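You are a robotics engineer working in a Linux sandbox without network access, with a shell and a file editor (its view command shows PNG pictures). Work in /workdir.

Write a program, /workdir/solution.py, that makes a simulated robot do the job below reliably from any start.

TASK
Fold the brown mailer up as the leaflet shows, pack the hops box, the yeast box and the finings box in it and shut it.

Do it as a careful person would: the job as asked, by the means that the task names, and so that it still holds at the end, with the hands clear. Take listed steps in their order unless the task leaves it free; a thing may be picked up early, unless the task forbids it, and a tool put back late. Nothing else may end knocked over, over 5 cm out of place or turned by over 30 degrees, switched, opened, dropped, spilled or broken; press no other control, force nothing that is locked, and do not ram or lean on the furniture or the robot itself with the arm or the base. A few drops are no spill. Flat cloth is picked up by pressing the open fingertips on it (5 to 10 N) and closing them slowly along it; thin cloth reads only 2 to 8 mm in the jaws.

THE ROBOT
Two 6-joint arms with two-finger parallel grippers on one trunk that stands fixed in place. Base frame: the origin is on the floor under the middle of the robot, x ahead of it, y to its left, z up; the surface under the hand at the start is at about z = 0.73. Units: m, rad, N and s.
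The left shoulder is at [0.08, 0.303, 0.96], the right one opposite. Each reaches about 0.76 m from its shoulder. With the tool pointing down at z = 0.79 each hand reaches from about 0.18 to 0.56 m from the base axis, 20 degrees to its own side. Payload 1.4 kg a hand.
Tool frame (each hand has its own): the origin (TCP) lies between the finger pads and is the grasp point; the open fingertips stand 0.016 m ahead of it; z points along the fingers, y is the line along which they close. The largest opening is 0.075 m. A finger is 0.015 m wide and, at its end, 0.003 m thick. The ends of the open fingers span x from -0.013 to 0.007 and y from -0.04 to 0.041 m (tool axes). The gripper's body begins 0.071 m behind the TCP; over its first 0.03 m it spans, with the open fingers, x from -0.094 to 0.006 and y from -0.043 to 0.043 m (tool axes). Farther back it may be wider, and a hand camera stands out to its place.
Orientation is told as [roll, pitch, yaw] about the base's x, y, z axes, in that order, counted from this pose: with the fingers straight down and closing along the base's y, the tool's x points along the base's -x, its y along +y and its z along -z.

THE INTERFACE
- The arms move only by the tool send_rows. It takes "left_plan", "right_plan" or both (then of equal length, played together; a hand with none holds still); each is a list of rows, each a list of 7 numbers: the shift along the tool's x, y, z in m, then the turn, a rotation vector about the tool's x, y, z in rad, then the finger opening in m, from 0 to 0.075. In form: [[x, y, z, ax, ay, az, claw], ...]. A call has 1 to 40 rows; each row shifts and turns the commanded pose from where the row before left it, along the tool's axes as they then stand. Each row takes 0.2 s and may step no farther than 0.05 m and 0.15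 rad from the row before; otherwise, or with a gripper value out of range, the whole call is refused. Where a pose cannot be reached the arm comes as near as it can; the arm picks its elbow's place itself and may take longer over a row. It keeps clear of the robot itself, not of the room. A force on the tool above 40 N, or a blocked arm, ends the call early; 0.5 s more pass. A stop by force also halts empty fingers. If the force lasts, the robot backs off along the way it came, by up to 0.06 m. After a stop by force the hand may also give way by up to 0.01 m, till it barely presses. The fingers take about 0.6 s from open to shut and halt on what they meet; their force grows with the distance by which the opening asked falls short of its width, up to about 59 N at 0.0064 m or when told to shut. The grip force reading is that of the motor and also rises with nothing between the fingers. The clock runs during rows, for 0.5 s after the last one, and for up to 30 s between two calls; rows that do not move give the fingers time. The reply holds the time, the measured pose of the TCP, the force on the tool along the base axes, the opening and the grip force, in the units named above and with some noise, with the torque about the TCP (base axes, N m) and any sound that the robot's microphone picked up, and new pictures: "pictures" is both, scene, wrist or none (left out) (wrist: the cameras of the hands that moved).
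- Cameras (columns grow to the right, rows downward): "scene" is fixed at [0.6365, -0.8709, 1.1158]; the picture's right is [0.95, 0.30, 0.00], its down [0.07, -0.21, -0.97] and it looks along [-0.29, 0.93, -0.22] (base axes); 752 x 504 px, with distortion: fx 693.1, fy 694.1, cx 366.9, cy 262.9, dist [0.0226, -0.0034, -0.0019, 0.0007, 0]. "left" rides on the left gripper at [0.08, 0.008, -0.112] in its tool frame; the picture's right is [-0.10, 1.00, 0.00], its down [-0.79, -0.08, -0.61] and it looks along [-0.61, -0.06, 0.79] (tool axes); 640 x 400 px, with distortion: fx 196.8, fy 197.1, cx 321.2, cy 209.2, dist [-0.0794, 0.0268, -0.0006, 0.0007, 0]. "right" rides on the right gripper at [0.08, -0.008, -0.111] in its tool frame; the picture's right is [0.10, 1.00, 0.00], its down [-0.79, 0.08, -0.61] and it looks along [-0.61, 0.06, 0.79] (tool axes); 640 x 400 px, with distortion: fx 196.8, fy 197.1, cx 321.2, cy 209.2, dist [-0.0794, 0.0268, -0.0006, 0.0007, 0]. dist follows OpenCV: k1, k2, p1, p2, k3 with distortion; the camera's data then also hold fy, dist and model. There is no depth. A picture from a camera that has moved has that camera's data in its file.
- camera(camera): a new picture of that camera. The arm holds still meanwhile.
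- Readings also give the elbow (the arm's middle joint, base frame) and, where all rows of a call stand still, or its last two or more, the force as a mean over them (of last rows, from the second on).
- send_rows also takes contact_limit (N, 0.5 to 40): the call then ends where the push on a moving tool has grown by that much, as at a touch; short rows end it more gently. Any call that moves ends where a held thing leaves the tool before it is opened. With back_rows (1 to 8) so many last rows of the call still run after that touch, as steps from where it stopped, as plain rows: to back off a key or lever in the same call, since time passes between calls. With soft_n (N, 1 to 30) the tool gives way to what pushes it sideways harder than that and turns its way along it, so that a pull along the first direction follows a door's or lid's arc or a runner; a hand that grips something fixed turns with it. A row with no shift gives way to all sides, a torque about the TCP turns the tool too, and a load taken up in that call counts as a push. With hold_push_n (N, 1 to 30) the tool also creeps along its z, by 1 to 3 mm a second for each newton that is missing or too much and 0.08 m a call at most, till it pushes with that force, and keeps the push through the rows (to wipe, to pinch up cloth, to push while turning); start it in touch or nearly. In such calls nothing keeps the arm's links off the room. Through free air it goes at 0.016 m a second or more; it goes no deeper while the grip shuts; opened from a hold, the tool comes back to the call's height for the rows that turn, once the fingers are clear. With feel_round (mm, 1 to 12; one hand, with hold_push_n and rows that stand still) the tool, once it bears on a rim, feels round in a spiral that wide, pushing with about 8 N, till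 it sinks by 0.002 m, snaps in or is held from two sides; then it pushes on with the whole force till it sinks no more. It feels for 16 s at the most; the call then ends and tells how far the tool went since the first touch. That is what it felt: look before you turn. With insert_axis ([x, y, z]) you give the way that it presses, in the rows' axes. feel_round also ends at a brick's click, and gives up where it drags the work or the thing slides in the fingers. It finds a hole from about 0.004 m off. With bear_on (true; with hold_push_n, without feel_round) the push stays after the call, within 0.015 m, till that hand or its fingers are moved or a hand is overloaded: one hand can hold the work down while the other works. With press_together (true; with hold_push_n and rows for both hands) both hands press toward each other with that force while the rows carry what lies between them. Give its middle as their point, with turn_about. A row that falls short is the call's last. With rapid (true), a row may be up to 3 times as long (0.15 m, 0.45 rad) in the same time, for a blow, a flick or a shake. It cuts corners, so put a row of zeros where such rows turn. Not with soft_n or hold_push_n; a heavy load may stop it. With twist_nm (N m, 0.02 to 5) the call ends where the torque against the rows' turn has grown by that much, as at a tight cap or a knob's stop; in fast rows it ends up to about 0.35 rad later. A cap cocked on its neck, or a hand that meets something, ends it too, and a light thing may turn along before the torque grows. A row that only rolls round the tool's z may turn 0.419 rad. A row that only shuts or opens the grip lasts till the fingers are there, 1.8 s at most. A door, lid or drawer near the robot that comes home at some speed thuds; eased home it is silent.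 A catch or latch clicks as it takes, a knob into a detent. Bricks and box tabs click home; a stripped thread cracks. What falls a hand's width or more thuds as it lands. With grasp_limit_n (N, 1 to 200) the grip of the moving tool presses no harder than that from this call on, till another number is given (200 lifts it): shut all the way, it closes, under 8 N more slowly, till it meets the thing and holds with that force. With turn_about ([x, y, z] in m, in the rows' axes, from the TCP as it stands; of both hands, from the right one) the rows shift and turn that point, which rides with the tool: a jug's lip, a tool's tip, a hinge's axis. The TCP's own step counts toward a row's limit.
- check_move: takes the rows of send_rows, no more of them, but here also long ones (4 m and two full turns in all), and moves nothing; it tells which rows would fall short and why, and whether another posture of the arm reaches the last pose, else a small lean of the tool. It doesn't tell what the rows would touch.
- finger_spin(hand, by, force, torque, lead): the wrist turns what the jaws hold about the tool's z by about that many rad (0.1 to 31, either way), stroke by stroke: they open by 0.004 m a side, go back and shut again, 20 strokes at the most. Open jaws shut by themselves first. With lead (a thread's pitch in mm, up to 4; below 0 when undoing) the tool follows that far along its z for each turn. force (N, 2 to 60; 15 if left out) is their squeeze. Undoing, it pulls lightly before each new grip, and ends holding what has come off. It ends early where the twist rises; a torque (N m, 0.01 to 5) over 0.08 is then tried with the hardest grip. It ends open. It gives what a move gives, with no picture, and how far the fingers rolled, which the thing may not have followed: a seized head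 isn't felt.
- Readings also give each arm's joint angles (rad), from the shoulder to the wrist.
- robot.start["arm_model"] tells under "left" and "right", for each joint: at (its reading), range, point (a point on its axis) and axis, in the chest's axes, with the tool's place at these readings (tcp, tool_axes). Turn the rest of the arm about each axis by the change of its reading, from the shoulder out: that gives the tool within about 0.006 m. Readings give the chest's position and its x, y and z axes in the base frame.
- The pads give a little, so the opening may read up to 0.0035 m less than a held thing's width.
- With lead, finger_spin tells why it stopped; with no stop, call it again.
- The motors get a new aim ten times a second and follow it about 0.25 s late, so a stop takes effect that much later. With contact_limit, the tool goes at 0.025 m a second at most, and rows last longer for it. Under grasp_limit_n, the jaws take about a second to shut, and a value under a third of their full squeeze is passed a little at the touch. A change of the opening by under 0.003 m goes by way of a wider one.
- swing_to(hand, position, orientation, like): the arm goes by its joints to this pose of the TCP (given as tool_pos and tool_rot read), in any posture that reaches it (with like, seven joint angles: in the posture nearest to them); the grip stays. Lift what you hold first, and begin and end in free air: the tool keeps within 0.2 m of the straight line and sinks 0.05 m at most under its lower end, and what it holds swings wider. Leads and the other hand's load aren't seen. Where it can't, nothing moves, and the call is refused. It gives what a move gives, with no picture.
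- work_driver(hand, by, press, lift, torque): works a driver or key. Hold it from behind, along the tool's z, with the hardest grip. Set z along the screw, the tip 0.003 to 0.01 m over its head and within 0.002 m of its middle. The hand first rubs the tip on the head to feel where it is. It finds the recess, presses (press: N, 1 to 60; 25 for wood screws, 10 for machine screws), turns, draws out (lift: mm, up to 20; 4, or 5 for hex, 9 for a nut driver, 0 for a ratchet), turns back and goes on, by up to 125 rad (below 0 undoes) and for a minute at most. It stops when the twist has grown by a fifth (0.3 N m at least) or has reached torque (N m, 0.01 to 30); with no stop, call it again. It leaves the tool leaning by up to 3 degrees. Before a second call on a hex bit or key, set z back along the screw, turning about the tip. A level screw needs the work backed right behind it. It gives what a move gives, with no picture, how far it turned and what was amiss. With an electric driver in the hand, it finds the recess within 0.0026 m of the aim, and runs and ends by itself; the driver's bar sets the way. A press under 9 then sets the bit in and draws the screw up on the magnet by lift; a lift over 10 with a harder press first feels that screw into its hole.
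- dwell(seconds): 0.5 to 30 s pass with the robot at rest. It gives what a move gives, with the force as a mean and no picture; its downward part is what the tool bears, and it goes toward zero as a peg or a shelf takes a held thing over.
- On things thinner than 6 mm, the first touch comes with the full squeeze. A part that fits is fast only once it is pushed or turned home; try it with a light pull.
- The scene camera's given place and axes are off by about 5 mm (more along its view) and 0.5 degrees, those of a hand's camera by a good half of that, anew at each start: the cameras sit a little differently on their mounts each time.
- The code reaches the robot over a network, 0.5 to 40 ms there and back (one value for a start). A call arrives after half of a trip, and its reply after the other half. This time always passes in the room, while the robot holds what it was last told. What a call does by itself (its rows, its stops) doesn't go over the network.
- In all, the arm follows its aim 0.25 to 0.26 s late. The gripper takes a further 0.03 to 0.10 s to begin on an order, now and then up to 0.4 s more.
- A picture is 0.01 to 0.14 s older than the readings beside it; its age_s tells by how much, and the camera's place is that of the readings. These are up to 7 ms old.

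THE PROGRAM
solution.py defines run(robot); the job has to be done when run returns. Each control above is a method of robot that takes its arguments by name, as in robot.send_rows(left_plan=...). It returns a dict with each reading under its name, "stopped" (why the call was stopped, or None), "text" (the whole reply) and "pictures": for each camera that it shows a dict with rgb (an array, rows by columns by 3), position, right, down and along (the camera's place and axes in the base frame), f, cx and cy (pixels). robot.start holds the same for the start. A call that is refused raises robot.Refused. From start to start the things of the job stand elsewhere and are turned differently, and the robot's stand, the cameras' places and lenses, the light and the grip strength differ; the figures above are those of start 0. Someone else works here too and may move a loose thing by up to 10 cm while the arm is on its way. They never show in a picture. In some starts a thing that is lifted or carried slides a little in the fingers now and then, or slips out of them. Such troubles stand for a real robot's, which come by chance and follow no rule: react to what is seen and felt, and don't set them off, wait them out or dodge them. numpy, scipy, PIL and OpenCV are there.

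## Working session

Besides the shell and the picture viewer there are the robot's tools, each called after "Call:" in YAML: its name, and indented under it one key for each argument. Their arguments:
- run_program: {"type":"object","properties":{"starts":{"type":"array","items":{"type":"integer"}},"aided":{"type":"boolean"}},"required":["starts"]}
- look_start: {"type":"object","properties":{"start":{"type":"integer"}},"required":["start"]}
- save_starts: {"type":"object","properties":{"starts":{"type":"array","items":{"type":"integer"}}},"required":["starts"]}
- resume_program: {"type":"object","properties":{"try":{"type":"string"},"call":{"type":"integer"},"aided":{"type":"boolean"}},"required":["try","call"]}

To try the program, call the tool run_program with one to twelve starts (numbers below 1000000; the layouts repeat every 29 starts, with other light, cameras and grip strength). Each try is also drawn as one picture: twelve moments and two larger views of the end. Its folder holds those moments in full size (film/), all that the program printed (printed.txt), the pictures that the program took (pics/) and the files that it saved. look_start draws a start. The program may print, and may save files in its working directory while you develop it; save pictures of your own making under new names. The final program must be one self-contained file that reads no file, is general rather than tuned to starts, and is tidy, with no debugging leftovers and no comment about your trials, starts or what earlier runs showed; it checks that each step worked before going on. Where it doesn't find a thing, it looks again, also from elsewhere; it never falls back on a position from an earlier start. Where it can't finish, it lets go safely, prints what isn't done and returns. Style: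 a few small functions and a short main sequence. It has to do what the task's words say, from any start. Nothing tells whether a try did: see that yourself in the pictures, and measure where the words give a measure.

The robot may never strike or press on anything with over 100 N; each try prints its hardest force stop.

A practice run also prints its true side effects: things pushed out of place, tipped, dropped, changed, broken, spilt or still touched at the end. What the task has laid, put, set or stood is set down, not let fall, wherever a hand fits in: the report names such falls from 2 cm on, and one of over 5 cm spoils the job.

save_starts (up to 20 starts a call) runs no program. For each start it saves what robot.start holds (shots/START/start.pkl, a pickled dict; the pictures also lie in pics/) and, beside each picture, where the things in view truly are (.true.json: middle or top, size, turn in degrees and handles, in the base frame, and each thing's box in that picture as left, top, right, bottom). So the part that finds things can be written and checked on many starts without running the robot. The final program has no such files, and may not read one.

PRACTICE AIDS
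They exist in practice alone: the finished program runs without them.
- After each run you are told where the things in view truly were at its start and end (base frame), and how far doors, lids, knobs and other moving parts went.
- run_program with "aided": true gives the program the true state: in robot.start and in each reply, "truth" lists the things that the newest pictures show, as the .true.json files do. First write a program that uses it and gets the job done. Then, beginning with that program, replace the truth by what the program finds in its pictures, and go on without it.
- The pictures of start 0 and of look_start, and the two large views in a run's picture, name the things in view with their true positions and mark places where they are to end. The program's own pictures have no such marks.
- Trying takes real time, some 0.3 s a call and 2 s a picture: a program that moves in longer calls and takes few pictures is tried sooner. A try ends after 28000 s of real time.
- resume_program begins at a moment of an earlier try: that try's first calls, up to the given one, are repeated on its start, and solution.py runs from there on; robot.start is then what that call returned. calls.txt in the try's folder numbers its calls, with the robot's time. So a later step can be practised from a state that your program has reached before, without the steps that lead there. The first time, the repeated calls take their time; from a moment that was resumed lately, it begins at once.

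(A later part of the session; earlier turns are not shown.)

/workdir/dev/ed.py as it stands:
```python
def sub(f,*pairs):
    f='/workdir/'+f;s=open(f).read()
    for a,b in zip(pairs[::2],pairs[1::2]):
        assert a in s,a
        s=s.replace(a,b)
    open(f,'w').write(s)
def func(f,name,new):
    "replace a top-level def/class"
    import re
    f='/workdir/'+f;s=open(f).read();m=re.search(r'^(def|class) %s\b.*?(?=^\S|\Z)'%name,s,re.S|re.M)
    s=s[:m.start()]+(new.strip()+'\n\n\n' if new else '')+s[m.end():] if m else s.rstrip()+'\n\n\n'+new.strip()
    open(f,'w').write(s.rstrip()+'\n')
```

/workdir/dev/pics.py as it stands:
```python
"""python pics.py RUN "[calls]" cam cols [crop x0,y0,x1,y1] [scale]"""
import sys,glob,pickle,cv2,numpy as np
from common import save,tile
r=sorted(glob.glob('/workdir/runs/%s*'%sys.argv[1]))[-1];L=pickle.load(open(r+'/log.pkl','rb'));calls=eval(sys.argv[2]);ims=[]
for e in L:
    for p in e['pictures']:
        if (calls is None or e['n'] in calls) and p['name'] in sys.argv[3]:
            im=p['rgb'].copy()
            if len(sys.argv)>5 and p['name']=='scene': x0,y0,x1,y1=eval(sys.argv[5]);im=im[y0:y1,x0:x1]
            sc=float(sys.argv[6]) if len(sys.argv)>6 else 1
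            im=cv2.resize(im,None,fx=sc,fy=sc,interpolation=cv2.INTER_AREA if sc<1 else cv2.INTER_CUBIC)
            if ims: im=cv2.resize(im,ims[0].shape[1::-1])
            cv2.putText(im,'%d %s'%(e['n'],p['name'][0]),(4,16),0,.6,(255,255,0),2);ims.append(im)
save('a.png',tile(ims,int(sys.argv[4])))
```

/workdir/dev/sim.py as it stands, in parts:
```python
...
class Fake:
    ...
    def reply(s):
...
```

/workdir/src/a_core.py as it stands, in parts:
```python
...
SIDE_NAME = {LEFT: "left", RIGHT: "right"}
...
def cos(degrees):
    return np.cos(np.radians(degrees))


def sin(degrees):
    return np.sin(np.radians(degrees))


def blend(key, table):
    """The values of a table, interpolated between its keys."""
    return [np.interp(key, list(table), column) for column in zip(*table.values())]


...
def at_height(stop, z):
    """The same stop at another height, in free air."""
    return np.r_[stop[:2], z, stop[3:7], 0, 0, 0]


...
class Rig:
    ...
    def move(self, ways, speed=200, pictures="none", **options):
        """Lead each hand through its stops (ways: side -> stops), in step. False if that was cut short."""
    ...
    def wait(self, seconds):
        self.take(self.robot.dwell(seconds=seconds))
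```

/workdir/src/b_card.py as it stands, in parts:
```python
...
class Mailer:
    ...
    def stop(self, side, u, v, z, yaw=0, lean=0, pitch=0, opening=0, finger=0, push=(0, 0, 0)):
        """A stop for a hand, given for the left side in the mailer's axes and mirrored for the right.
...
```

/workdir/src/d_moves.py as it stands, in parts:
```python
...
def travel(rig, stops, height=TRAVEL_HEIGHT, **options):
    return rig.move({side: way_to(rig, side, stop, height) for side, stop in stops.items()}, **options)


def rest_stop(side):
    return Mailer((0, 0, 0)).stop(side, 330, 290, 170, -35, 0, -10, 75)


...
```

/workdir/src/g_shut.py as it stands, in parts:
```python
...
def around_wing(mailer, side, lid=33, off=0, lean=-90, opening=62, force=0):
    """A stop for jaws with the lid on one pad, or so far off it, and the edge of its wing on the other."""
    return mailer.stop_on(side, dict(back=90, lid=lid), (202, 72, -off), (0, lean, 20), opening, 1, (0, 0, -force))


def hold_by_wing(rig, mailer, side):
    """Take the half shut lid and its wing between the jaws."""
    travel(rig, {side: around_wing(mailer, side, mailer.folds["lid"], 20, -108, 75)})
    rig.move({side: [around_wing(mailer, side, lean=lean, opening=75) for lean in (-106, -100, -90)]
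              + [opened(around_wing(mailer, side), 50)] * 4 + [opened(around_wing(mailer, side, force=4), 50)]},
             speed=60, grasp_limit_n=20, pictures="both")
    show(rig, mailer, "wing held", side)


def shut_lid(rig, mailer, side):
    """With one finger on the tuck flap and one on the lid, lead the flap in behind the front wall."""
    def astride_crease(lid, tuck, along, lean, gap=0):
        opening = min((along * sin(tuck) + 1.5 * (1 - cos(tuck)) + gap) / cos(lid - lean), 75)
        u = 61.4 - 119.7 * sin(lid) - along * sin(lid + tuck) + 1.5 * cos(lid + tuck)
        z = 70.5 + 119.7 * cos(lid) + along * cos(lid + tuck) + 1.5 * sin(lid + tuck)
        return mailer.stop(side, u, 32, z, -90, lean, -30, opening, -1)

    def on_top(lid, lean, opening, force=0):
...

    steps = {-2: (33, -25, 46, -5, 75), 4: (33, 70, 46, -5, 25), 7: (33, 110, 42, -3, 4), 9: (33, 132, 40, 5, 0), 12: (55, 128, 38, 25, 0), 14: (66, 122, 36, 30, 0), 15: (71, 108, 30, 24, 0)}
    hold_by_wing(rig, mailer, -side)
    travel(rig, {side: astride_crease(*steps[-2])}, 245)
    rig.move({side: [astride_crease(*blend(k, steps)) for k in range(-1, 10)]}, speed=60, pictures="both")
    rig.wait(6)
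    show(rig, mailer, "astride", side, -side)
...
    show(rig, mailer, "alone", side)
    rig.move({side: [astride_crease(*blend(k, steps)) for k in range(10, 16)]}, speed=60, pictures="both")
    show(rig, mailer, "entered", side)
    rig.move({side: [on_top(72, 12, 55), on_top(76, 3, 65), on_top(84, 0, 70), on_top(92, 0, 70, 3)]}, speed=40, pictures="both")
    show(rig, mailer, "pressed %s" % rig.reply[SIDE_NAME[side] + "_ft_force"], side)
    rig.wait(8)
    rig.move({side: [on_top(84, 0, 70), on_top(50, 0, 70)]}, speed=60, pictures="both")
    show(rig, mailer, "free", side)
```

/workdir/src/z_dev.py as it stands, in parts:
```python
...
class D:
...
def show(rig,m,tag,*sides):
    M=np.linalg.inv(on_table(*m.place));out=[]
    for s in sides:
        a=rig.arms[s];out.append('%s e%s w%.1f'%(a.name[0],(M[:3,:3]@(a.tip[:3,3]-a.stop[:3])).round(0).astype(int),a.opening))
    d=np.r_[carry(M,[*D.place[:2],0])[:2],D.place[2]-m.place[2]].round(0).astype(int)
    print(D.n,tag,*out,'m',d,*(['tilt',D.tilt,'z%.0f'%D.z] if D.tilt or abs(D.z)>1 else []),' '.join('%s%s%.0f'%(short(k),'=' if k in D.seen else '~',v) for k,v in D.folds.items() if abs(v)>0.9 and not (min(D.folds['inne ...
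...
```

Call:
resume_program:
  try: "runs/044_start6"
  call: 155
  aided: true

```text
start 6: the program ran to its end; ended at 521 s after 13 calls; force stops 0; side effects: none; picture: runs/045_start6/film.png
truly, at the start (base frame, m): brown mailer middle [0.391, -0.047, 0.731], turned -92.0 degrees; hops box middle [0.602, 0.195, 0.738], turned -26.0 degrees; brown mailer inside top [0.395, -0.047, 0.733], turned -92.0 degrees; yeast box middle [0.543, -0.317, 0.738], turned -75.0 degrees; finings box middle [0.689, -0.358, 0.738], turned -34.0 degrees; brown mailer right inner wall middle [0.383, -0.255, 0.731], turned to 0.0 degrees (shut 90.0, open 0.0); brown mailer right wall top middle [0.385, -0.218, 0.731], turned to 0.0 degrees (shut 90.0, open 0.0); brown mailer right front ear middle [0.292, -0.166, 0.731], turned to -0.0 degrees (shut 90.0, open 0.0); brown mailer right outer wall middle [0.386, -0.18, 0.731], turned to 0.0 degrees (shut 90.0, open 0.0); brown mailer left front ear middle [0.301, 0.079, 0.731], turned to -0.0 degrees (shut 90.0, open 0.0); brown mailer right back ear middle [0.481, -0.173, 0.731], turned to 0.0 degrees (shut 90.0, open 0.0); brown mailer front wall middle [0.295, -0.043, 0.731], turned to 0.0 degrees (shut 90.0, open 0.0); brown mailer left outer wall middle [0.396, 0.086, 0.731], turned to 0.0 degrees (shut 90.0, open 0.0); brown mailer left wall top middle [0.398, 0.124, 0.731], turned to 0.0 degrees (shut 90.0, open 0.0); brown mailer left inner wall middle [0.399, 0.161, 0.731], turned to 0.0 degrees (shut 90.0, open 0.0); brown mailer back wall middle [0.487, -0.051, 0.731], turned to -0.0 degrees (shut 90.0, open 0.0)
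truly, at the end (base frame, m): brown mailer middle [0.322, -0.048, 0.731], turned -43.0 degrees; hops box middle [0.275, -0.013, 0.741], turned 44.0 degrees; yeast box middle [0.323, -0.052, 0.741], turned 46.0 degrees; finings box middle [0.369, -0.087, 0.741], turned 50.0 degrees; brown mailer left lid wing middle [0.256, 0.01, 0.814], turned to 88.4 degrees (shut 90.0, open 0.0); brown mailer right lid wing middle [0.383, -0.111, 0.814], turned to 88.4 degrees (shut 90.0, open 0.0); brown mailer left wall top middle [0.253, 0.018, 0.801], turned to 85.3 degrees (shut 90.0, open 0.0); brown mailer right wall top middle [0.391, -0.113, 0.801], turned to 83.8 degrees (shut 90.0, open 0.0); brown mailer right front ear middle [0.366, -0.14, 0.767], turned to 89.5 degrees (shut 90.0, open 0.0); brown mailer tuck flap middle [0.278, -0.094, 0.886], turned to 0.9 degrees (shut 90.0, open 0.0); brown mailer left outer wall middle [0.251, 0.02, 0.766], turned to 89.6 degrees (shut 90.0, open 0.0); brown mailer right outer wall middle [0.394, -0.115, 0.766], turned to 89.6 degrees (shut 90.0, open 0.0); brown mailer left inner wall middle [0.256, 0.015, 0.767], turned to 94.0 degrees (shut 90.0, open 0.0); brown mailer right inner wall middle [0.389, -0.11, 0.767], turned to 95.6 degrees (shut 90.0, open 0.0); brown mailer lid middle [0.33, -0.04, 0.835], turned to 54.0 degrees (shut 90.0, open 0.0); brown mailer front wall middle [0.278, -0.095, 0.766], turned to 84.5 degrees (shut 90.0, open 0.0)
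truly, parts that move: brown mailer right inner wall turns from 90 (shut) to 0 (open) degrees: 0 at the start, 0 to 95.6 on the way, 95.6 at the end; brown mailer right wall top turns from 90 (shut) to 0 (open) degrees: 0 at the start, 0 to 83.8 on the way, 83.8 at the end; brown mailer right front ear turns from 90 (shut) to 0 (open) degrees: -0 at the start, -0 to 89.6 on the way, 89.5 at the end; brown mailer right outer wall turns from 90 (shut) to 0 (open) degrees: 0 at the start, 0 to 89.6 on the way, 89.6 at the end; brown mailer left front ear turns from 90 (shut) to 0 (open) degrees: -0 at the start, -0 to 89.5 on the way, 89.5 at the end; brown mailer right back ear turns from 90 (shut) to 0 (open) degrees: 0 at the start, 0 to 89.6 on the way, 89.6 at the end; brown mailer front wall turns from 90 (shut) to 0 (open) degrees: 0 at the start, 0 to 84.5 on the way, 84.5 at the end; brown mailer left outer wall turns from 90 (shut) to 0 (open) degrees: 0 at the start, 0 to 89.6 on the way, 89.6 at the end
157 wing held r e[-1  1  0] w61.1 m [-2  1  0] FR=84 BA=91 LI=30 lw=86 rw=87
160 astride l e[ 1  1 -2] w36.6 r e[-5  0 -4] w59.9 m [-32 -11  20] FR=84 BA=91 LI=33 TU=2 lw=87 rw=102
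161 alone l e[ 3  1 -1] w36.6 m [-25 -22  25] FR=84 BA=91 LI=27 TU=1 lw=85 rw=86
162 entered l e[16 -2  9] w44.0 m [-51 -33  35] FR=84 BA=91 LI=46 lw=88 rw=88
163 pressed [2.6, 6.7, 25.6] l e[11 -5  9] w69.6 m [-77 -49  46] FR=84 BA=91 LI=60 lw=88 rw=88
165 free l e[ 3  1 -2] w69.9 m [-80 -49  47] FR=84 BA=91 LI=54 lw=88 rw=88
166 look m [-80 -49  47] FR=84 BA~91 LI=54 lw=88 rw=88
168 look m [0 0 0] FR=84 BA~91 LI=54 lw=88 rw=88
```

```bash
cd /workdir/dev; python pics.py 045 "[157,160]" scene,left,right 3 "0,0,752,504" 0.8; ls ../runs/045_start6/film
```

```text
00_360s.png
01_381s.png
02_424s.png
03_447s.png
04_449s.png
05_456s.png
06_476s.png
07_478s.png
08_480s.png
09_491s.png
10_521s.png
11_521s.png
```

View /workdir/v/a.png

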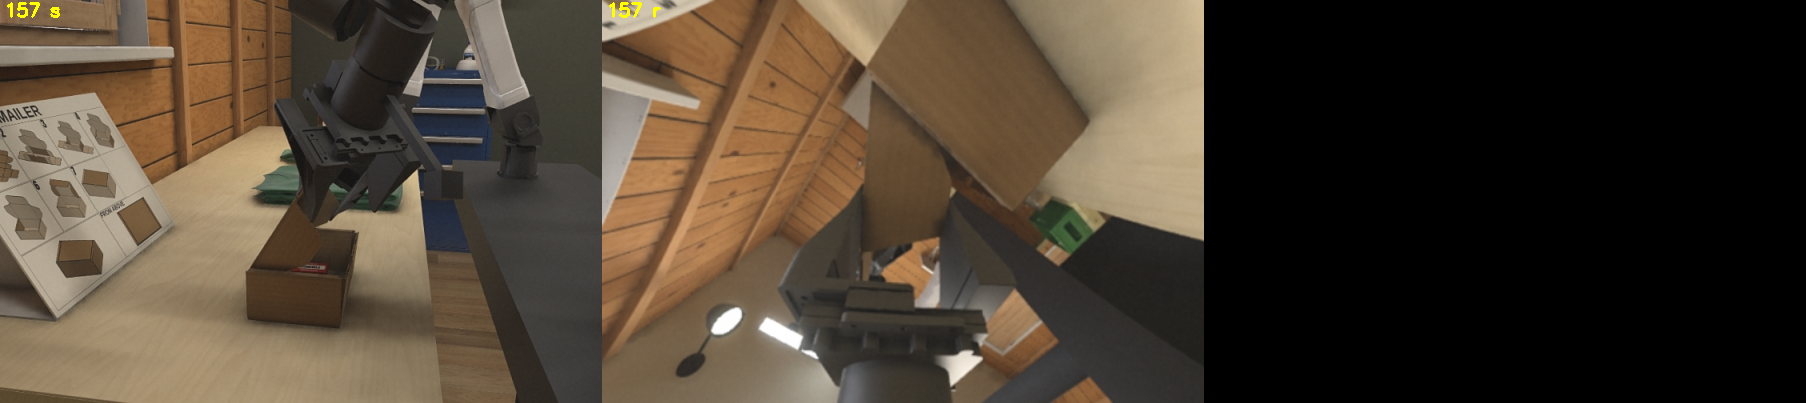

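View /workdir/runs/045_start6/film.png

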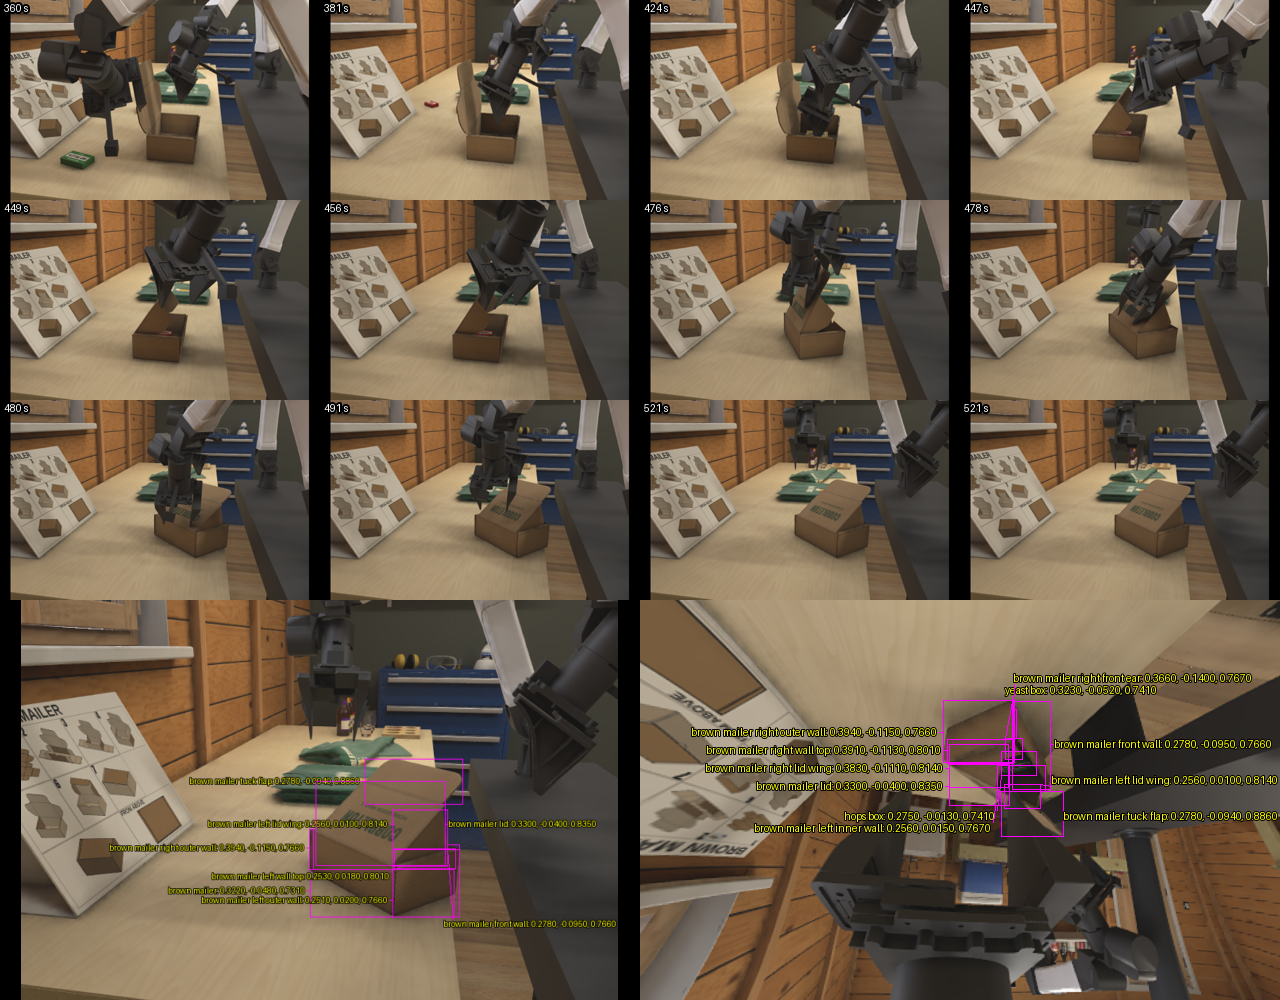

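```bash
cd /workdir/dev; python - <<'E'
from ed import *
sub('src/g_shut.py',"{-2: (33, -25, 46, -5, 75), 4: (33, 70, 46, -5, 25), 7: (33, 110, 42, -3, 4),","{-2: (33, -35, 62, 60, 20), -1: (33, -20, 47, 60, 20), 2: (33, 42, 42, 58, 0), 4: (33, 70, 42, 30, 20), 7: (33, 110, 42, 3, 4),",
"opening = min((along * sin(tuck) + 1.5 * (1 - cos(tuck)) + gap) / cos(lid - lean), 75)","opening = np.clip((along * sin(tuck) + 1.5 * (1 - cos(tuck)) + gap) / cos(lid - lean), 30, 75)","force=4), 50)","force=7), 50)",
"""    rig.move({side: [astride_crease(*blend(k, steps)) for k in range(-1, 10)]}""","""    rig.move({side: [astride_crease(*blend(k, steps)) for k in range(-1, 4)]}, speed=60, pictures="both")
    show(rig, mailer, "half", side, -side)
    rig.move({side: [astride_crease(*blend(k, steps)) for k in range(4, 10)]}""")
E
./par "x16 400 2 0 boxes=2 con=2" "tab=.2" "tab=.5 err=2.5 seed=2" | grep -v "^[1-7] "; cd ..; ./mk x17
```

```text
== tab=.2
   #3 Lmid+:l_wing 24, Rmid+:r_wing 28, Rtip-:r_wing 42, Ltip+:l_wing 37, Ltip-:l_wing 38, Lmid-:l_wing 25, Rmid-:r_wing 34, Rtip+:r_wing 33
   #4 Lmid+:l_wing 28, Ltip-:l_wing 45, Rtip-:r_wing 47
   #5 Rtop-:tuck 1
   #6 Rtop-:tuck 2, Rmid-:r_wing 26
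8 look m [1 0 0] FR=86 BA=90 LI=30 TU=-1 lw=88 rw=88
10 wing held r e[-3 -2 -7] w62.5 m [-10  -1   0] FR=86 BA=90 LI=31 lw=88 rw=89
   #11 Rtip+:lid 21, l_inner:l_wing 1, Rtip-:r_wing 14
   #12 l_inner:l_wing 1, Rtip-:r_wing 10, Lmid-:tuck 3, Ltip-:tuck 4
12 half l e[ 5 -2  8] w46.2 r e[-2 -4 -8] w62.4 m [-8 -2  0] FR=86 BA=90 LI=32 TU=51 lw=88 rw=90
   #13 l_inner:l_wing 1, Ltip+:lid 4, !arms 7
   #14 Ltip+:lid 1, Rmid+:lid 2, Ltip-:tuck 3, l_inner:l_wing 1, Rmid-:r_wing 10
14 astride l e[-3 -2  1] w36.6 r e[ 0 -4 -8] w62.5 m [-6 -3  0] FR=86 BA=90 LI=32 TU=135 lw=88 rw=89
   #15 Ltip+:lid 4, Ltip-:tuck 4, l_inner:l_wing 1, r_inner:r_wing 2, Rtip-:r_wing 1, !arms 5
15 alone l e[ 3 -1  1] w36.7 m [ 1 -3  1] FR=86 BA=90 LI=32 TU=134 lw=88 rw=88
   #16 Ltip-:tuck 3, l_inner:l_wing 2, r_inner:r_wing 2, base:r_inner 1, base:l_inner 1
16 entered l e[ 6 -3  6] w45.0 m [ 2 -4  1] FR=86 BA=90 LI=67 TU=117 lw=89 rw=89
   #17 base:l_inner 2, base:r_inner 2, Ltip-:tuck 1, l_inner:l_wing 1, r_inner:r_wing 1, front:tuck 1, base:tuck 3
17 pressed [0. 0. 0.] l e[ 4 -2  1] w70.0 m [-9 -3  4] FR=86 BA=90 LI=93 TU=87 lw=90 rw=90
   #19 base:tuck 2, base:l_inner 3, base:r_inner 3, l_inner:l_wing 1, r_inner:r_wing 1, front:tuck 0
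19 free l e[0 0 0] w70.0 m [-8 -4  5] FR=87 BA=90 LI=93 TU=87 lw=89 rw=90
20 look m [-8 -4  5] FR=87 BA=90 LI=93 TU=87 lw=89 rw=90
22 look m [4 0 0] FR=87 BA=90 LI=93 TU=87 lw=89 rw=89
sim 89 s in 61 s
== tab=.5 err=2.5 seed=2
   #3 Rmid+:r_wing 27, Rtip+:r_wing 33, Ltip+:l_wing 36, Lmid+:l_wing 25, Ltip-:l_wing 39, Lmid-:l_wing 22, Rtip-:r_wing 42, Rmid-:r_wing 35
   #4 Rtip+:r_wing 38, Rtop-:tuck 1
   #5 Rtop-:tuck 2
   #6 Rtop-:tuck 2, Rmid-:r_wing 25
8 look m [-9 -2 -2] FR=86 BA=90 LI=34 lw=88 rw=88
   #10 l_inner:l_wing 2, r_inner:r_wing 1, Rtip-:r_wing 12, Rtip+:lid 32, Rmid-:r_wing 20, Rmid+:lid 5
10 wing held r e[0 0 1] w62.5 m [-4  1  0] FR=86 BA=90 LI=34 lw=88 rw=90
   #11 Rtip+:lid 19, Rmid+:lid 4, l_inner:l_wing 1, Rmid-:r_wing 15
   #12 Rmid+:lid 4, l_inner:l_wing 1, Lmid-:tuck 3, Ltip-:tuck 4
12 half l e[ 5 -3  8] w46.2 r e[0 0 0] w62.4 m [-4  1  1] FR=86 BA=90 LI=35 TU=44 lw=88 rw=90
   #13 Rtip+:lid 21, Rmid+:lid 4, Ltip-:tuck 4, l_inner:l_wing 1, Ltip+:lid 4, !arms 7
14 astride l e[-5 -2  1] w36.6 r e[1 0 0] w62.5 m [-3  1  1] FR=86 BA=90 LI=35 TU=132 lw=88 rw=90
   #15 Ltip+:lid 2, Rtip+:lid 2, Ltip-:tuck 3, l_inner:l_wing 1, r_inner:r_wing 2, !arms 5
15 alone l e[0 0 0] w36.7 m [ 2  1 -2] FR=86 BA=90 LI=35 TU=132 lw=88 rw=88
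   #16 Ltip+:lid 5, Ltip-:tuck 3, l_inner:l_wing 1, r_inner:r_wing 2, base:r_inner 1, base:l_inner 1
16 entered l e[ 7 -1  5] w45.0 m [ 2  0 -1] FR=86 BA=90 LI=68 TU=116 lw=89 rw=89
   #17 base:l_inner 1, base:r_inner 1, Ltip+:lid 3, l_inner:l_wing 1, r_inner:r_wing 2, Ltip-:tuck 1, front:tuck 1
17 pressed [0. 0. 0.] l e[ 6 -2  1] w70.1 m [-4  1  1] FR=86 BA=90 LI=93 TU=87 lw=90 rw=90
   #18 base:l_inner 3, base:r_inner 3, front:tuck 1, Ltip+:lid 8, l_inner:l_wing 1, r_inner:r_wing 1, base:tuck 3
19 free l e[0 0 0] w70.0 m [-2  1  1] FR=86 BA=90 LI=93 TU=87 lw=89 rw=89
20 look m [-2  1  1] FR=86 BA=90 LI=93 TU=87 lw=89 rw=89
22 look m [1 0 0] FR=86 BA=90 LI=93 TU=87 lw=89 rw=89
sim 89 s in 52 s
```

Call:
resume_program:
  try: "runs/044_start6"
  call: 155
  aided: true

```text
start 6: the program ran to its end; ended at 524 s after 14 calls; force stops 0; side effects: none; picture: runs/046_start6/film.png
truly, at the start (base frame, m): brown mailer middle [0.391, -0.047, 0.731], turned -92.0 degrees; hops box middle [0.602, 0.195, 0.738], turned -26.0 degrees; brown mailer inside top [0.395, -0.047, 0.733], turned -92.0 degrees; yeast box middle [0.543, -0.317, 0.738], turned -75.0 degrees; finings box middle [0.689, -0.358, 0.738], turned -34.0 degrees; brown mailer right inner wall middle [0.383, -0.255, 0.731], turned to 0.0 degrees (shut 90.0, open 0.0); brown mailer right wall top middle [0.385, -0.218, 0.731], turned to 0.0 degrees (shut 90.0, open 0.0); brown mailer right front ear middle [0.292, -0.166, 0.731], turned to -0.0 degrees (shut 90.0, open 0.0); brown mailer right outer wall middle [0.386, -0.18, 0.731], turned to 0.0 degrees (shut 90.0, open 0.0); brown mailer left front ear middle [0.301, 0.079, 0.731], turned to -0.0 degrees (shut 90.0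, open 0.0); brown mailer right back ear middle [0.481, -0.173, 0.731], turned to 0.0 degrees (shut 90.0, open 0.0); brown mailer front wall middle [0.295, -0.043, 0.731], turned to 0.0 degrees (shut 90.0, open 0.0); brown mailer left outer wall middle [0.396, 0.086, 0.731], turned to 0.0 degrees (shut 90.0, open 0.0); brown mailer left wall top middle [0.398, 0.124, 0.731], turned to 0.0 degrees (shut 90.0, open 0.0); brown mailer left inner wall middle [0.399, 0.161, 0.731], turned to 0.0 degrees (shut 90.0, open 0.0); brown mailer back wall middle [0.487, -0.051, 0.731], turned to -0.0 degrees (shut 90.0, open 0.0)
truly, at the end (base frame, m): brown mailer middle [0.314, -0.033, 0.731], turned -44.0 degrees; hops box middle [0.269, 0.003, 0.741], turned 44.0 degrees; yeast box middle [0.318, -0.035, 0.741], turned 46.0 degrees; finings box middle [0.364, -0.072, 0.741], turned 50.0 degrees; brown mailer left wall top middle [0.246, 0.033, 0.801], turned to 85.3 degrees (shut 90.0, open 0.0); brown mailer right wall top middle [0.382, -0.1, 0.801], turned to 83.8 degrees (shut 90.0, open 0.0); brown mailer left lid wing middle [0.247, 0.024, 0.796], turned to 88.7 degrees (shut 90.0, open 0.0); brown mailer right lid wing middle [0.373, -0.098, 0.796], turned to 88.7 degrees (shut 90.0, open 0.0); brown mailer right front ear middle [0.356, -0.126, 0.767], turned to 89.5 degrees (shut 90.0, open 0.0); brown mailer left outer wall middle [0.243, 0.035, 0.766], turned to 89.6 degrees (shut 90.0, open 0.0); brown mailer right outer wall middle [0.384, -0.102, 0.766], turned to 89.6 degrees (shut 90.0, open 0.0); brown mailer tuck flap middle [0.255, -0.093, 0.842], turned to 13.4 degrees (shut 90.0, open 0.0); brown mailer lid middle [0.316, -0.031, 0.82], turned to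 69.9 degrees (shut 90.0, open 0.0); brown mailer front wall middle [0.269, -0.08, 0.766], turned to 84.5 degrees (shut 90.0, open 0.0); brown mailer back wall middle [0.356, 0.01, 0.766], turned to 91.1 degrees (shut 90.0, open 0.0); folded green t-shirt middle [0.457, -0.595, 0.759], turned -89.0 degrees
truly, parts that move: brown mailer right inner wall turns from 90 (shut) to 0 (open) degrees: 0 at the start, 0 to 95.5 on the way, 95.5 at the end; brown mailer right wall top turns from 90 (shut) to 0 (open) degrees: 0 at the start, 0 to 83.8 on the way, 83.8 at the end; brown mailer right front ear turns from 90 (shut) to 0 (open) degrees: -0 at the start, -0 to 89.6 on the way, 89.5 at the end; brown mailer right outer wall turns from 90 (shut) to 0 (open) degrees: 0 at the start, 0 to 89.6 on the way, 89.6 at the end; brown mailer left front ear turns from 90 (shut) to 0 (open) degrees: -0 at the start, -0 to 89.5 on the way, 89.5 at the end; brown mailer right back ear turns from 90 (shut) to 0 (open) degrees: 0 at the start, 0 to 0 on the way, 0 at the end; brown mailer front wall turns from 90 (shut) to 0 (open) degrees: 0 at the start, 0 to 84.5 on the way, 84.5 at the end; brown mailer left outer wall turns from 90 (shut) to 0 (open) degrees: 0 at the start, 0 to 89.6 on the way, 89.6 at the end
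157 wing held r e[-1  1 -1] w61.8 m [-2  1 -1] FR=84 BA=91 LI=30 lw=86 rw=86
159 half l e[11 -5 15] w45.5 r e[-1 -1 -5] w60.7 m [-3 -2  1] FR=84 BA=91 LI=32 TU=32 lw=87 rw=87
161 astride l e[ 24 -10  10] w35.9 r e[ 0 -3 -7] w60.7 m [-2 -4  2] FR=84 BA=91 LI=34 TU=14 lw=87 rw=88
162 alone l e[10 -2  2] w36.3 m [-11  -7  22] FR=84 BA=91 LI=34 TU=14 lw=87 rw=87
163 entered l e[16 -2  9] w44.8 m [-11  -7  22] FR=84 BA=91 LI=51 TU=14 lw=88 rw=88
164 pressed [1.8, 2.0, 15.2] l e[12 -8  7] w70.3 m [-83 -37  45] FR=84 BA=91 LI=86 TU=14 lw=89 rw=89
166 free l e[ 2 -1 -2] w70.3 m [-88 -34  46] FR=84 BA=91 LI=70 TU=13 lw=89 rw=89
167 look m [-88 -34  46] FR=84 BA=91 LI=70 TU=13 lw=89 rw=89
169 look m [0 0 0] FR=84 BA=91 LI=70 TU=13 lw=89 rw=89
```

```bash
cd /workdir/dev; python - <<'E'
from ed import *
func('src/g_shut.py','shut_lid','''
def shut_lid(rig, mailer, side):
    """With one finger on the tuck flap and one on the lid, lead the flap in behind the front wall."""
    def astride_crease(lid, tuck, along, lean, gap, on_flap=0, on_lid=0):
        opening = np.clip((along * sin(tuck) + 1.5 * (1 - cos(tuck)) + gap) / cos(lid - lean), 30, 75)
        u = 61.4 - 119.7 * sin(lid) - along * sin(lid + tuck) + 1.5 * cos(lid + tuck)
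        z = 70.5 + 119.7 * cos(lid) + along * cos(lid + tuck) + 1.5 * sin(lid + tuck)
        push = (-on_flap * cos(lid + tuck) - on_lid * cos(lid), 0, -on_flap * sin(lid + tuck) - on_lid * sin(lid))
        return mailer.stop(side, u, 32, z, -90, lean, -30, opening, -1, push)

    def on_top(lid, lean, opening, force=2):
        return mailer.stop(side, 61.4 - 88 * sin(lid) + 1.5 * cos(lid), 32, 72 + 88 * cos(lid), -90, lean, -30, opening, 1, (0, 0, -force))

    hold_by_wing(rig, mailer, -side)
    travel(rig, {side: astride_crease(33, -35, 62, 60, 20)}, 245)
    for steps in (((33, -20, 50, 60, 20), (33, 0, 46, 60, 20, 1), (33, 20, 46, 60, 20, 3), (33, 40, 46, 58, 20, 3)),
                  ((33, 55, 47, 45, 20, 3.3), (33, 70, 47, 30, 20, 3.3)),
                  ((33, 90, 46, 15, 12, 3.3), (33, 110, 44, 4, 4, 3.3)),
                  ((33, 121, 42, 4, 2, 3), (33, 132, 40, 5, 0, 3))):
        rig.move({side: [astride_crease(*step) for step in steps]}, speed=60, pictures="both")
        show(rig, mailer, "tuck %d" % steps[-1][1], side, -side)
    if D.folds["tuck"] < 100: return
    rig.wait(6)
    rig.move({side: [astride_crease(33, 130, 40, 5, 0, 0, 1)]})
    rig.move({-side: [around_wing(mailer, -side, lean=lean, opening=75) for lean in (-90, -90, -100, -106)]
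              + [around_wing(mailer, -side, 33, 20, -108, 75), rest_stop(-side)]}, pictures="both")
    show(rig, mailer, "alone", side)
    for steps in (((44, 129, 39, 15, 0, 0, 2), (55, 128, 38, 25, 0, 0, 2)), ((66, 122, 36, 30, 0, 0, 2), (71, 108, 30, 24, 0, 0, 2))):
        rig.move({side: [astride_crease(*step) for step in steps]}, speed=60, pictures="both")
        show(rig, mailer, "lid %d" % steps[-1][0], side)
    rig.move({side: [on_top(72, 12, 55), on_top(76, 3, 65), on_top(84, 0, 70), on_top(92, 0, 70, 3)]}, speed=40, pictures="both")
    show(rig, mailer, "pressed %s" % rig.reply[SIDE_NAME[side] + "_ft_force"], side)
    rig.wait(8)
    rig.move({side: [on_top(84, 0, 70, 0), at_height(on_top(84, 0, 70), 140)]}, speed=60, pictures="both")
    show(rig, mailer, "free", side)
''')
E
cd ..; ./mk x17
```

```text
(no output)
```

Call:
resume_program:
  try: "runs/044_start6"
  call: 155
  aided: true

```text
start 6: the program ran to its end; ended at 498 s after 10 calls; force stops 0; side effects: none; picture: runs/047_start6/film.png
truly, at the start (base frame, m): brown mailer middle [0.391, -0.047, 0.731], turned -92.0 degrees; hops box middle [0.602, 0.195, 0.738], turned -26.0 degrees; brown mailer inside top [0.395, -0.047, 0.733], turned -92.0 degrees; yeast box middle [0.543, -0.317, 0.738], turned -75.0 degrees; finings box middle [0.689, -0.358, 0.738], turned -34.0 degrees; brown mailer right inner wall middle [0.383, -0.255, 0.731], turned to 0.0 degrees (shut 90.0, open 0.0); brown mailer right wall top middle [0.385, -0.218, 0.731], turned to 0.0 degrees (shut 90.0, open 0.0); brown mailer right front ear middle [0.292, -0.166, 0.731], turned to -0.0 degrees (shut 90.0, open 0.0); brown mailer right outer wall middle [0.386, -0.18, 0.731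], turned to 0.0 degrees (shut 90.0, open 0.0); brown mailer left front ear middle [0.301, 0.079, 0.731], turned to -0.0 degrees (shut 90.0, open 0.0); brown mailer right back ear middle [0.481, -0.173, 0.731], turned to 0.0 degrees (shut 90.0, open 0.0); brown mailer front wall middle [0.295, -0.043, 0.731], turned to 0.0 degrees (shut 90.0, open 0.0); brown mailer left outer wall middle [0.396, 0.086, 0.731], turned to 0.0 degrees (shut 90.0, open 0.0); brown mailer left wall top middle [0.398, 0.124, 0.731], turned to 0.0 degrees (shut 90.0, open 0.0); brown mailer left inner wall middle [0.399, 0.161, 0.731], turned to 0.0 degrees (shut 90.0, open 0.0); brown mailer back wall middle [0.487, -0.051, 0.731], turned to -0.0 degrees (shut 90.0, open 0.0)
truly, at the end (base frame, m): brown mailer middle [0.366, 0.008, 0.731], turned -67.0 degrees; hops box middle [0.338, 0.057, 0.741], turned 21.0 degrees; brown mailer inside top [0.37, 0.01, 0.733], turned -67.0 degrees; yeast box middle [0.366, 0.004, 0.741], turned 23.0 degrees; finings box middle [0.394, -0.047, 0.741], turned 26.0 degrees; brown mailer left lid wing middle [0.336, 0.091, 0.834], turned to 87.3 degrees (shut 90.0, open 0.0); brown mailer right lid wing middle [0.404, -0.072, 0.834], turned to 87.3 degrees (shut 90.0, open 0.0); brown mailer left wall top middle [0.329, 0.096, 0.801], turned to 85.4 degrees (shut 90.0, open 0.0); brown mailer right wall top middle [0.403, -0.08, 0.801], turned to 83.8 degrees (shut 90.0, open 0.0); brown mailer left front ear middle [0.295, 0.081, 0.767], turned to 89.5 degrees (shut 90.0, open 0.0); brown mailer left outer wall middle [0.328, 0.099, 0.766], turned to 89.6 degrees (shut 90.0, open 0.0); brown mailer right front ear middle [0.369, -0.094, 0.767],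 turned to 89.5 degrees (shut 90.0, open 0.0); brown mailer tuck flap middle [0.334, -0.006, 0.916], turned to 16.1 degrees (shut 90.0, open 0.0); brown mailer left inner wall middle [0.331, 0.092, 0.767], turned to 94.0 degrees (shut 90.0, open 0.0); brown mailer right outer wall middle [0.405, -0.083, 0.766], turned to 89.6 degrees (shut 90.0, open 0.0); brown mailer right inner wall middle [0.402, -0.076, 0.767], turned to 95.5 degrees (shut 90.0, open 0.0)
truly, parts that move: brown mailer right inner wall turns from 90 (shut) to 0 (open) degrees: 0 at the start, 0 to 95.5 on the way, 95.5 at the end; brown mailer right wall top turns from 90 (shut) to 0 (open) degrees: 0 at the start, 0 to 83.8 on the way, 83.8 at the end; brown mailer right front ear turns from 90 (shut) to 0 (open) degrees: -0 at the start, -0 to 89.6 on the way, 89.5 at the end; brown mailer right outer wall turns from 90 (shut) to 0 (open) degrees: 0 at the start, 0 to 89.6 on the way, 89.6 at the end; brown mailer left front ear turns from 90 (shut) to 0 (open) degrees: -0 at the start, -0 to 89.5 on the way, 89.5 at the end; brown mailer right back ear turns from 90 (shut) to 0 (open) degrees: 0 at the start, 0 to 0 on the way, 0 at the end; brown mailer front wall turns from 90 (shut) to 0 (open) degrees: 0 at the start, 0 to 84.5 on the way, 84.5 at the end; brown mailer left outer wall turns from 90 (shut) to 0 (open) degrees: 0 at the start, 0 to 89.6 on the way, 89.6 at the end
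157 wing held r e[-1  1 -1] w61.8 m [-2  1 -1] FR=84 BA=91 LI=30 lw=86 rw=86
159 tuck 40 l e[ 4 -1  4] w55.1 r e[-2 -1 -4] w60.7 m [-3 -1  1] FR=84 BA=91 LI=32 TU=36 lw=87 rw=87
160 tuck 70 l e[22 -7 21] w65.1 r e[-1 -2 -6] w60.7 m [-3 -2  1] FR=84 BA=91 LI=33 TU=34 lw=87 rw=87
161 tuck 110 l e[ 36 -10  15] w54.0 r e[ 0 -3 -8] w60.7 m [-1 -4  2] FR=84 BA=91 LI=35 TU=16 lw=87 rw=88
162 tuck 132 l e[26 -8 11] w36.3 r e[ 0 -3 -7] w60.7 m [-1 -4  2] FR=84 BA=91 LI=35 TU=16 lw=87 rw=88
163 look m [-36   7  23] FR~84 BA~91 LI=35 TU=16 lw=87 rw=87
   #165 left hand out of reach, approached as far as the arm can: row 5 (row 5: the arm would meet the robot's body; short by 0.028 m and 0.105 rad)
165 look m [0 0 0] FR~84 BA~91 LI~35 TU=16 lw=87 rw=87
```

```bash
cd /workdir/dev; python pics.py 047 "[159,160]" scene,left 2 "220,120,600,375" 2
```

```text
(no output)
```

View /workdir/v/a.png

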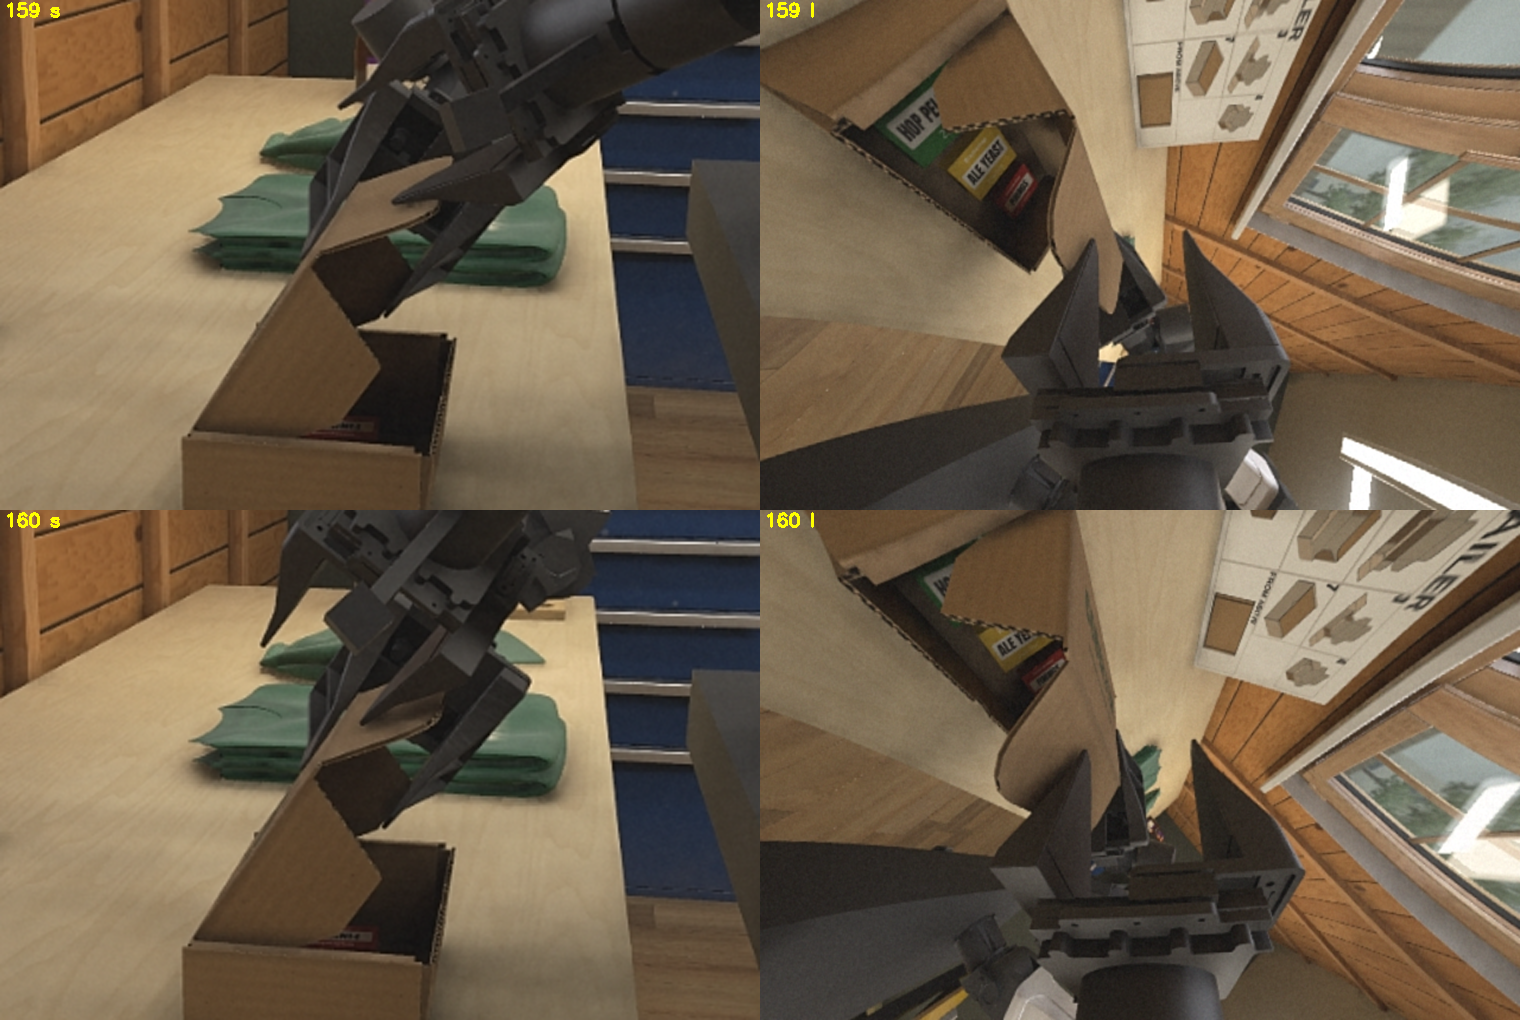

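```bash
cd /workdir/dev; python - <<'E'
from ed import *
sub('src/g_shut.py','''astride_crease(33, -35, 62, 60, 20)}, 245)
    for steps in (((33, -20, 50, 60, 20), (33, 0, 46, 60, 20, 1), (33, 20, 46, 60, 20, 3), (33, 40, 46, 58, 20, 3)),
                  ((33, 55, 47, 45, 20, 3.3), (33, 70, 47, 30, 20, 3.3)),
                  ((33, 90, 46, 15, 12, 3.3), (33, 110, 44, 4, 4, 3.3)),
                  ((33, 121, 42, 4, 2, 3), (33, 132, 40, 5, 0, 3))):''','''astride_crease(33, -25, 52, -15, 20)}, 245)
    for steps in (((33, -3, 51, -15, 20, 0), (33, 14, 51, -15, 20, 4), (33, 27, 50, -15, 20, 4.5), (33, 40, 50, -12, 20, 4.5)),
                  ((33, 55, 49, -3, 20, 4.5), (33, 70, 48, 8, 20, 4.5)),
                  ((33, 90, 46, 12, 12, 5), (33, 110, 44, 10, 6, 5)),
                  ((33, 121, 43, 8, 4, 5), (33, 132, 42, 8, 0, 5))):''','astride_crease(33, 130, 40, 5, 0, 0, 1)','astride_crease(33, 130, 42, 8, 0, 0, 1)',
"((44, 129, 39, 15, 0, 0, 2), (55, 128, 38, 25, 0, 0, 2)), ((66, 122, 36, 30, 0, 0, 2), (71, 108, 30, 24, 0, 0, 2))","((44, 129, 41, 17, 0, 0, 3), (55, 128, 40, 26, 0, 0, 3)), ((66, 122, 37, 30, 0, 0, 3), (71, 108, 30, 24, 0, 0, 3))")
E
cd ..; ./mk x17
```

```text
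(no output)
```

Call:
resume_program:
  try: "runs/044_start6"
  call: 155
  aided: true

```text
start 6: the program ran to its end; ended at 525 s after 18 calls; force stops 0; side effects: none; picture: runs/048_start6/film.png
truly, at the start (base frame, m): brown mailer middle [0.391, -0.047, 0.731], turned -92.0 degrees; hops box middle [0.602, 0.195, 0.738], turned -26.0 degrees; brown mailer inside top [0.395, -0.047, 0.733], turned -92.0 degrees; yeast box middle [0.543, -0.317, 0.738], turned -75.0 degrees; finings box middle [0.689, -0.358, 0.738], turned -34.0 degrees; brown mailer right inner wall middle [0.383, -0.255, 0.731], turned to 0.0 degrees (shut 90.0, open 0.0); brown mailer right wall top middle [0.385, -0.218, 0.731], turned to 0.0 degrees (shut 90.0, open 0.0); brown mailer right front ear middle [0.292, -0.166, 0.731], turned to -0.0 degrees (shut 90.0, open 0.0); brown mailer right outer wall middle [0.386, -0.18, 0.731], turned to 0.0 degrees (shut 90.0, open 0.0); brown mailer left front ear middle [0.301, 0.079, 0.731], turned to -0.0 degrees (shut 90.0, open 0.0); brown mailer right back ear middle [0.481, -0.173, 0.731], turned to 0.0 degrees (shut 90.0, open 0.0); brown mailer front wall middle [0.295, -0.043, 0.731], turned to 0.0 degrees (shut 90.0, open 0.0); brown mailer left outer wall middle [0.396, 0.086, 0.731], turned to 0.0 degrees (shut 90.0, open 0.0); brown mailer left wall top middle [0.398, 0.124, 0.731], turned to 0.0 degrees (shut 90.0, open 0.0); brown mailer left inner wall middle [0.399, 0.161, 0.731], turned to 0.0 degrees (shut 90.0, open 0.0); brown mailer back wall middle [0.487, -0.051, 0.731], turned to -0.0 degrees (shut 90.0, open 0.0)
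truly, at the end (base frame, m): brown mailer left wall top middle [0.38, 0.094, 0.801], turned to 85.3 degrees (shut 90.0, open 0.0); brown mailer right wall top middle [0.409, -0.094, 0.801], turned to 83.8 degrees (shut 90.0, open 0.0); brown mailer left front ear middle [0.344, 0.089, 0.767], turned to 89.5 degrees (shut 90.0, open 0.0); brown mailer right front ear middle [0.373, -0.099, 0.767], turned to 89.5 degrees (shut 90.0, open 0.0); brown mailer left outer wall middle [0.38, 0.098, 0.766], turned to 89.6 degrees (shut 90.0, open 0.0); brown mailer right outer wall middle [0.41, -0.097, 0.766], turned to 89.6 degrees (shut 90.0, open 0.0); brown mailer left inner wall middle [0.381, 0.091, 0.767], turned to 94.1 degrees (shut 90.0, open 0.0); brown mailer right inner wall middle [0.409, -0.09, 0.767], turned to 95.6 degrees (shut 90.0, open 0.0); brown mailer lid middle [0.395, 0.0, 0.799], turned to 90.5 degrees (shut 90.0, open 0.0); brown mailer tuck flap middle [0.336, -0.009, 0.766], turned to 89.0 degrees (shut 90.0, open 0.0); brown mailer front wall middle [0.331, -0.01, 0.766], turned to 84.5 degrees (shut 90.0, open 0.0); brown mailer back wall middle [0.455, 0.01, 0.766], turned to 91.1 degrees (shut 90.0, open 0.0); folded green t-shirt middle [0.457, -0.595, 0.759], turned -89.0 degrees; folded green t-shirt middle [0.453, -0.593, 0.739], turned -91.0 degrees
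truly, parts that move: brown mailer right inner wall turns from 90 (shut) to 0 (open) degrees: 0 at the start, 0 to 95.6 on the way, 95.6 at the end; brown mailer right wall top turns from 90 (shut) to 0 (open) degrees: 0 at the start, 0 to 83.8 on the way, 83.8 at the end; brown mailer right front ear turns from 90 (shut) to 0 (open) degrees: -0 at the start, -0 to 89.6 on the way, 89.5 at the end; brown mailer right outer wall turns from 90 (shut) to 0 (open) degrees: 0 at the start, 0 to 89.6 on the way, 89.6 at the end; brown mailer left front ear turns from 90 (shut) to 0 (open) degrees: -0 at the start, -0 to 89.5 on the way, 89.5 at the end; brown mailer right back ear turns from 90 (shut) to 0 (open) degrees: 0 at the start, 0 to 0 on the way, 0 at the end; brown mailer front wall turns from 90 (shut) to 0 (open) degrees: 0 at the start, 0 to 84.5 on the way, 84.5 at the end; brown mailer left outer wall turns from 90 (shut) to 0 (open) degrees: 0 at the start, 0 to 89.6 on the way, 89.6 at the end
157 wing held r e[-1  1 -1] w61.8 m [-2  1 -1] FR=84 BA=91 LI=30 lw=86 rw=86
   #158 left hand out of reach, approached as far as the arm can: row 11 (row 11: joint 4 at its end (1 is at the shoulder); short by 0.008 m and 0.035 rad)
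159 tuck 40 l e[-19   0   2] w74.0 r e[-4  0 -5] w59.9 m [-13  -2   6] FR=84 BA=91 LI=32 TU=37 lw=87 rw=90
160 tuck 70 l e[-19   1  -2] w74.0 r e[-4  0 -5] w60.3 m [-12  -1   5] FR=84 BA=91 LI=32 TU=70 lw=87 rw=90
161 tuck 110 l e[-10   3  -2] w54.4 r e[-2 -1 -6] w60.3 m [-5 -1  2] FR=84 BA~91 LI=33 TU=108 lw=87 rw=87
162 tuck 132 l e[-3  1  2] w37.7 r e[-2 -1 -6] w60.3 m [-3 -2  1] FR=84 BA~91 LI=33 TU=133 lw=87 rw=87
165 alone l e[-3 -3  2] w38.1 m [ 4 -5  9] FR=84 BA=91 LI=32 TU=132 lw=87 rw=87
166 lid 55 l e[-14   0  -1] w36.6 m [ 4 -5  9] FR=84 BA=91 LI=57 TU=131 lw=88 rw=88
167 lid 71 l e[-6 -2  3] w47.7 m [ 4 -5  9] FR=84 BA=91 LI=68 TU=115 lw=89 rw=89
168 pressed [1.2, 0.1, 6.4] l e[ 1 -2  4] w69.9 m [ 4 -5  9] FR=84 BA=91 LI=90 TU~115 lw=89 rw=89
170 free l e[-7  1  1] w69.9 m [ 4 -5  9] FR=84 BA=91 LI=90 TU~115 lw=89 rw=89
171 look m [ 4 -5  9] FR=84 BA=91 LI=90 TU=89 lw~89 rw~89
173 look m [0 0 0] FR=84 BA=91 LI=90 TU=89 lw~89 rw~89
```

View /workdir/runs/048_start6/film/11_525s.png

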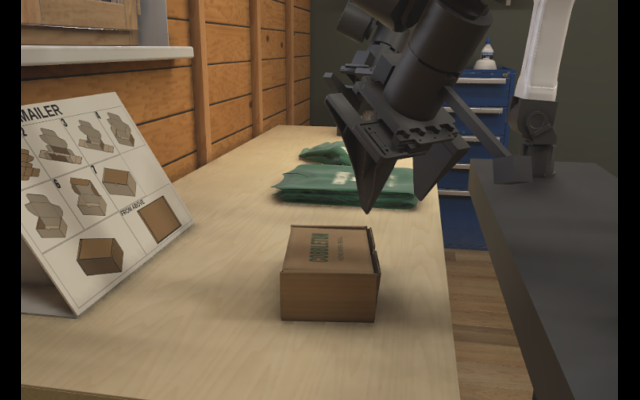

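```bash
cd /workdir
cp -r src src_048
```

```text
(no output)
```

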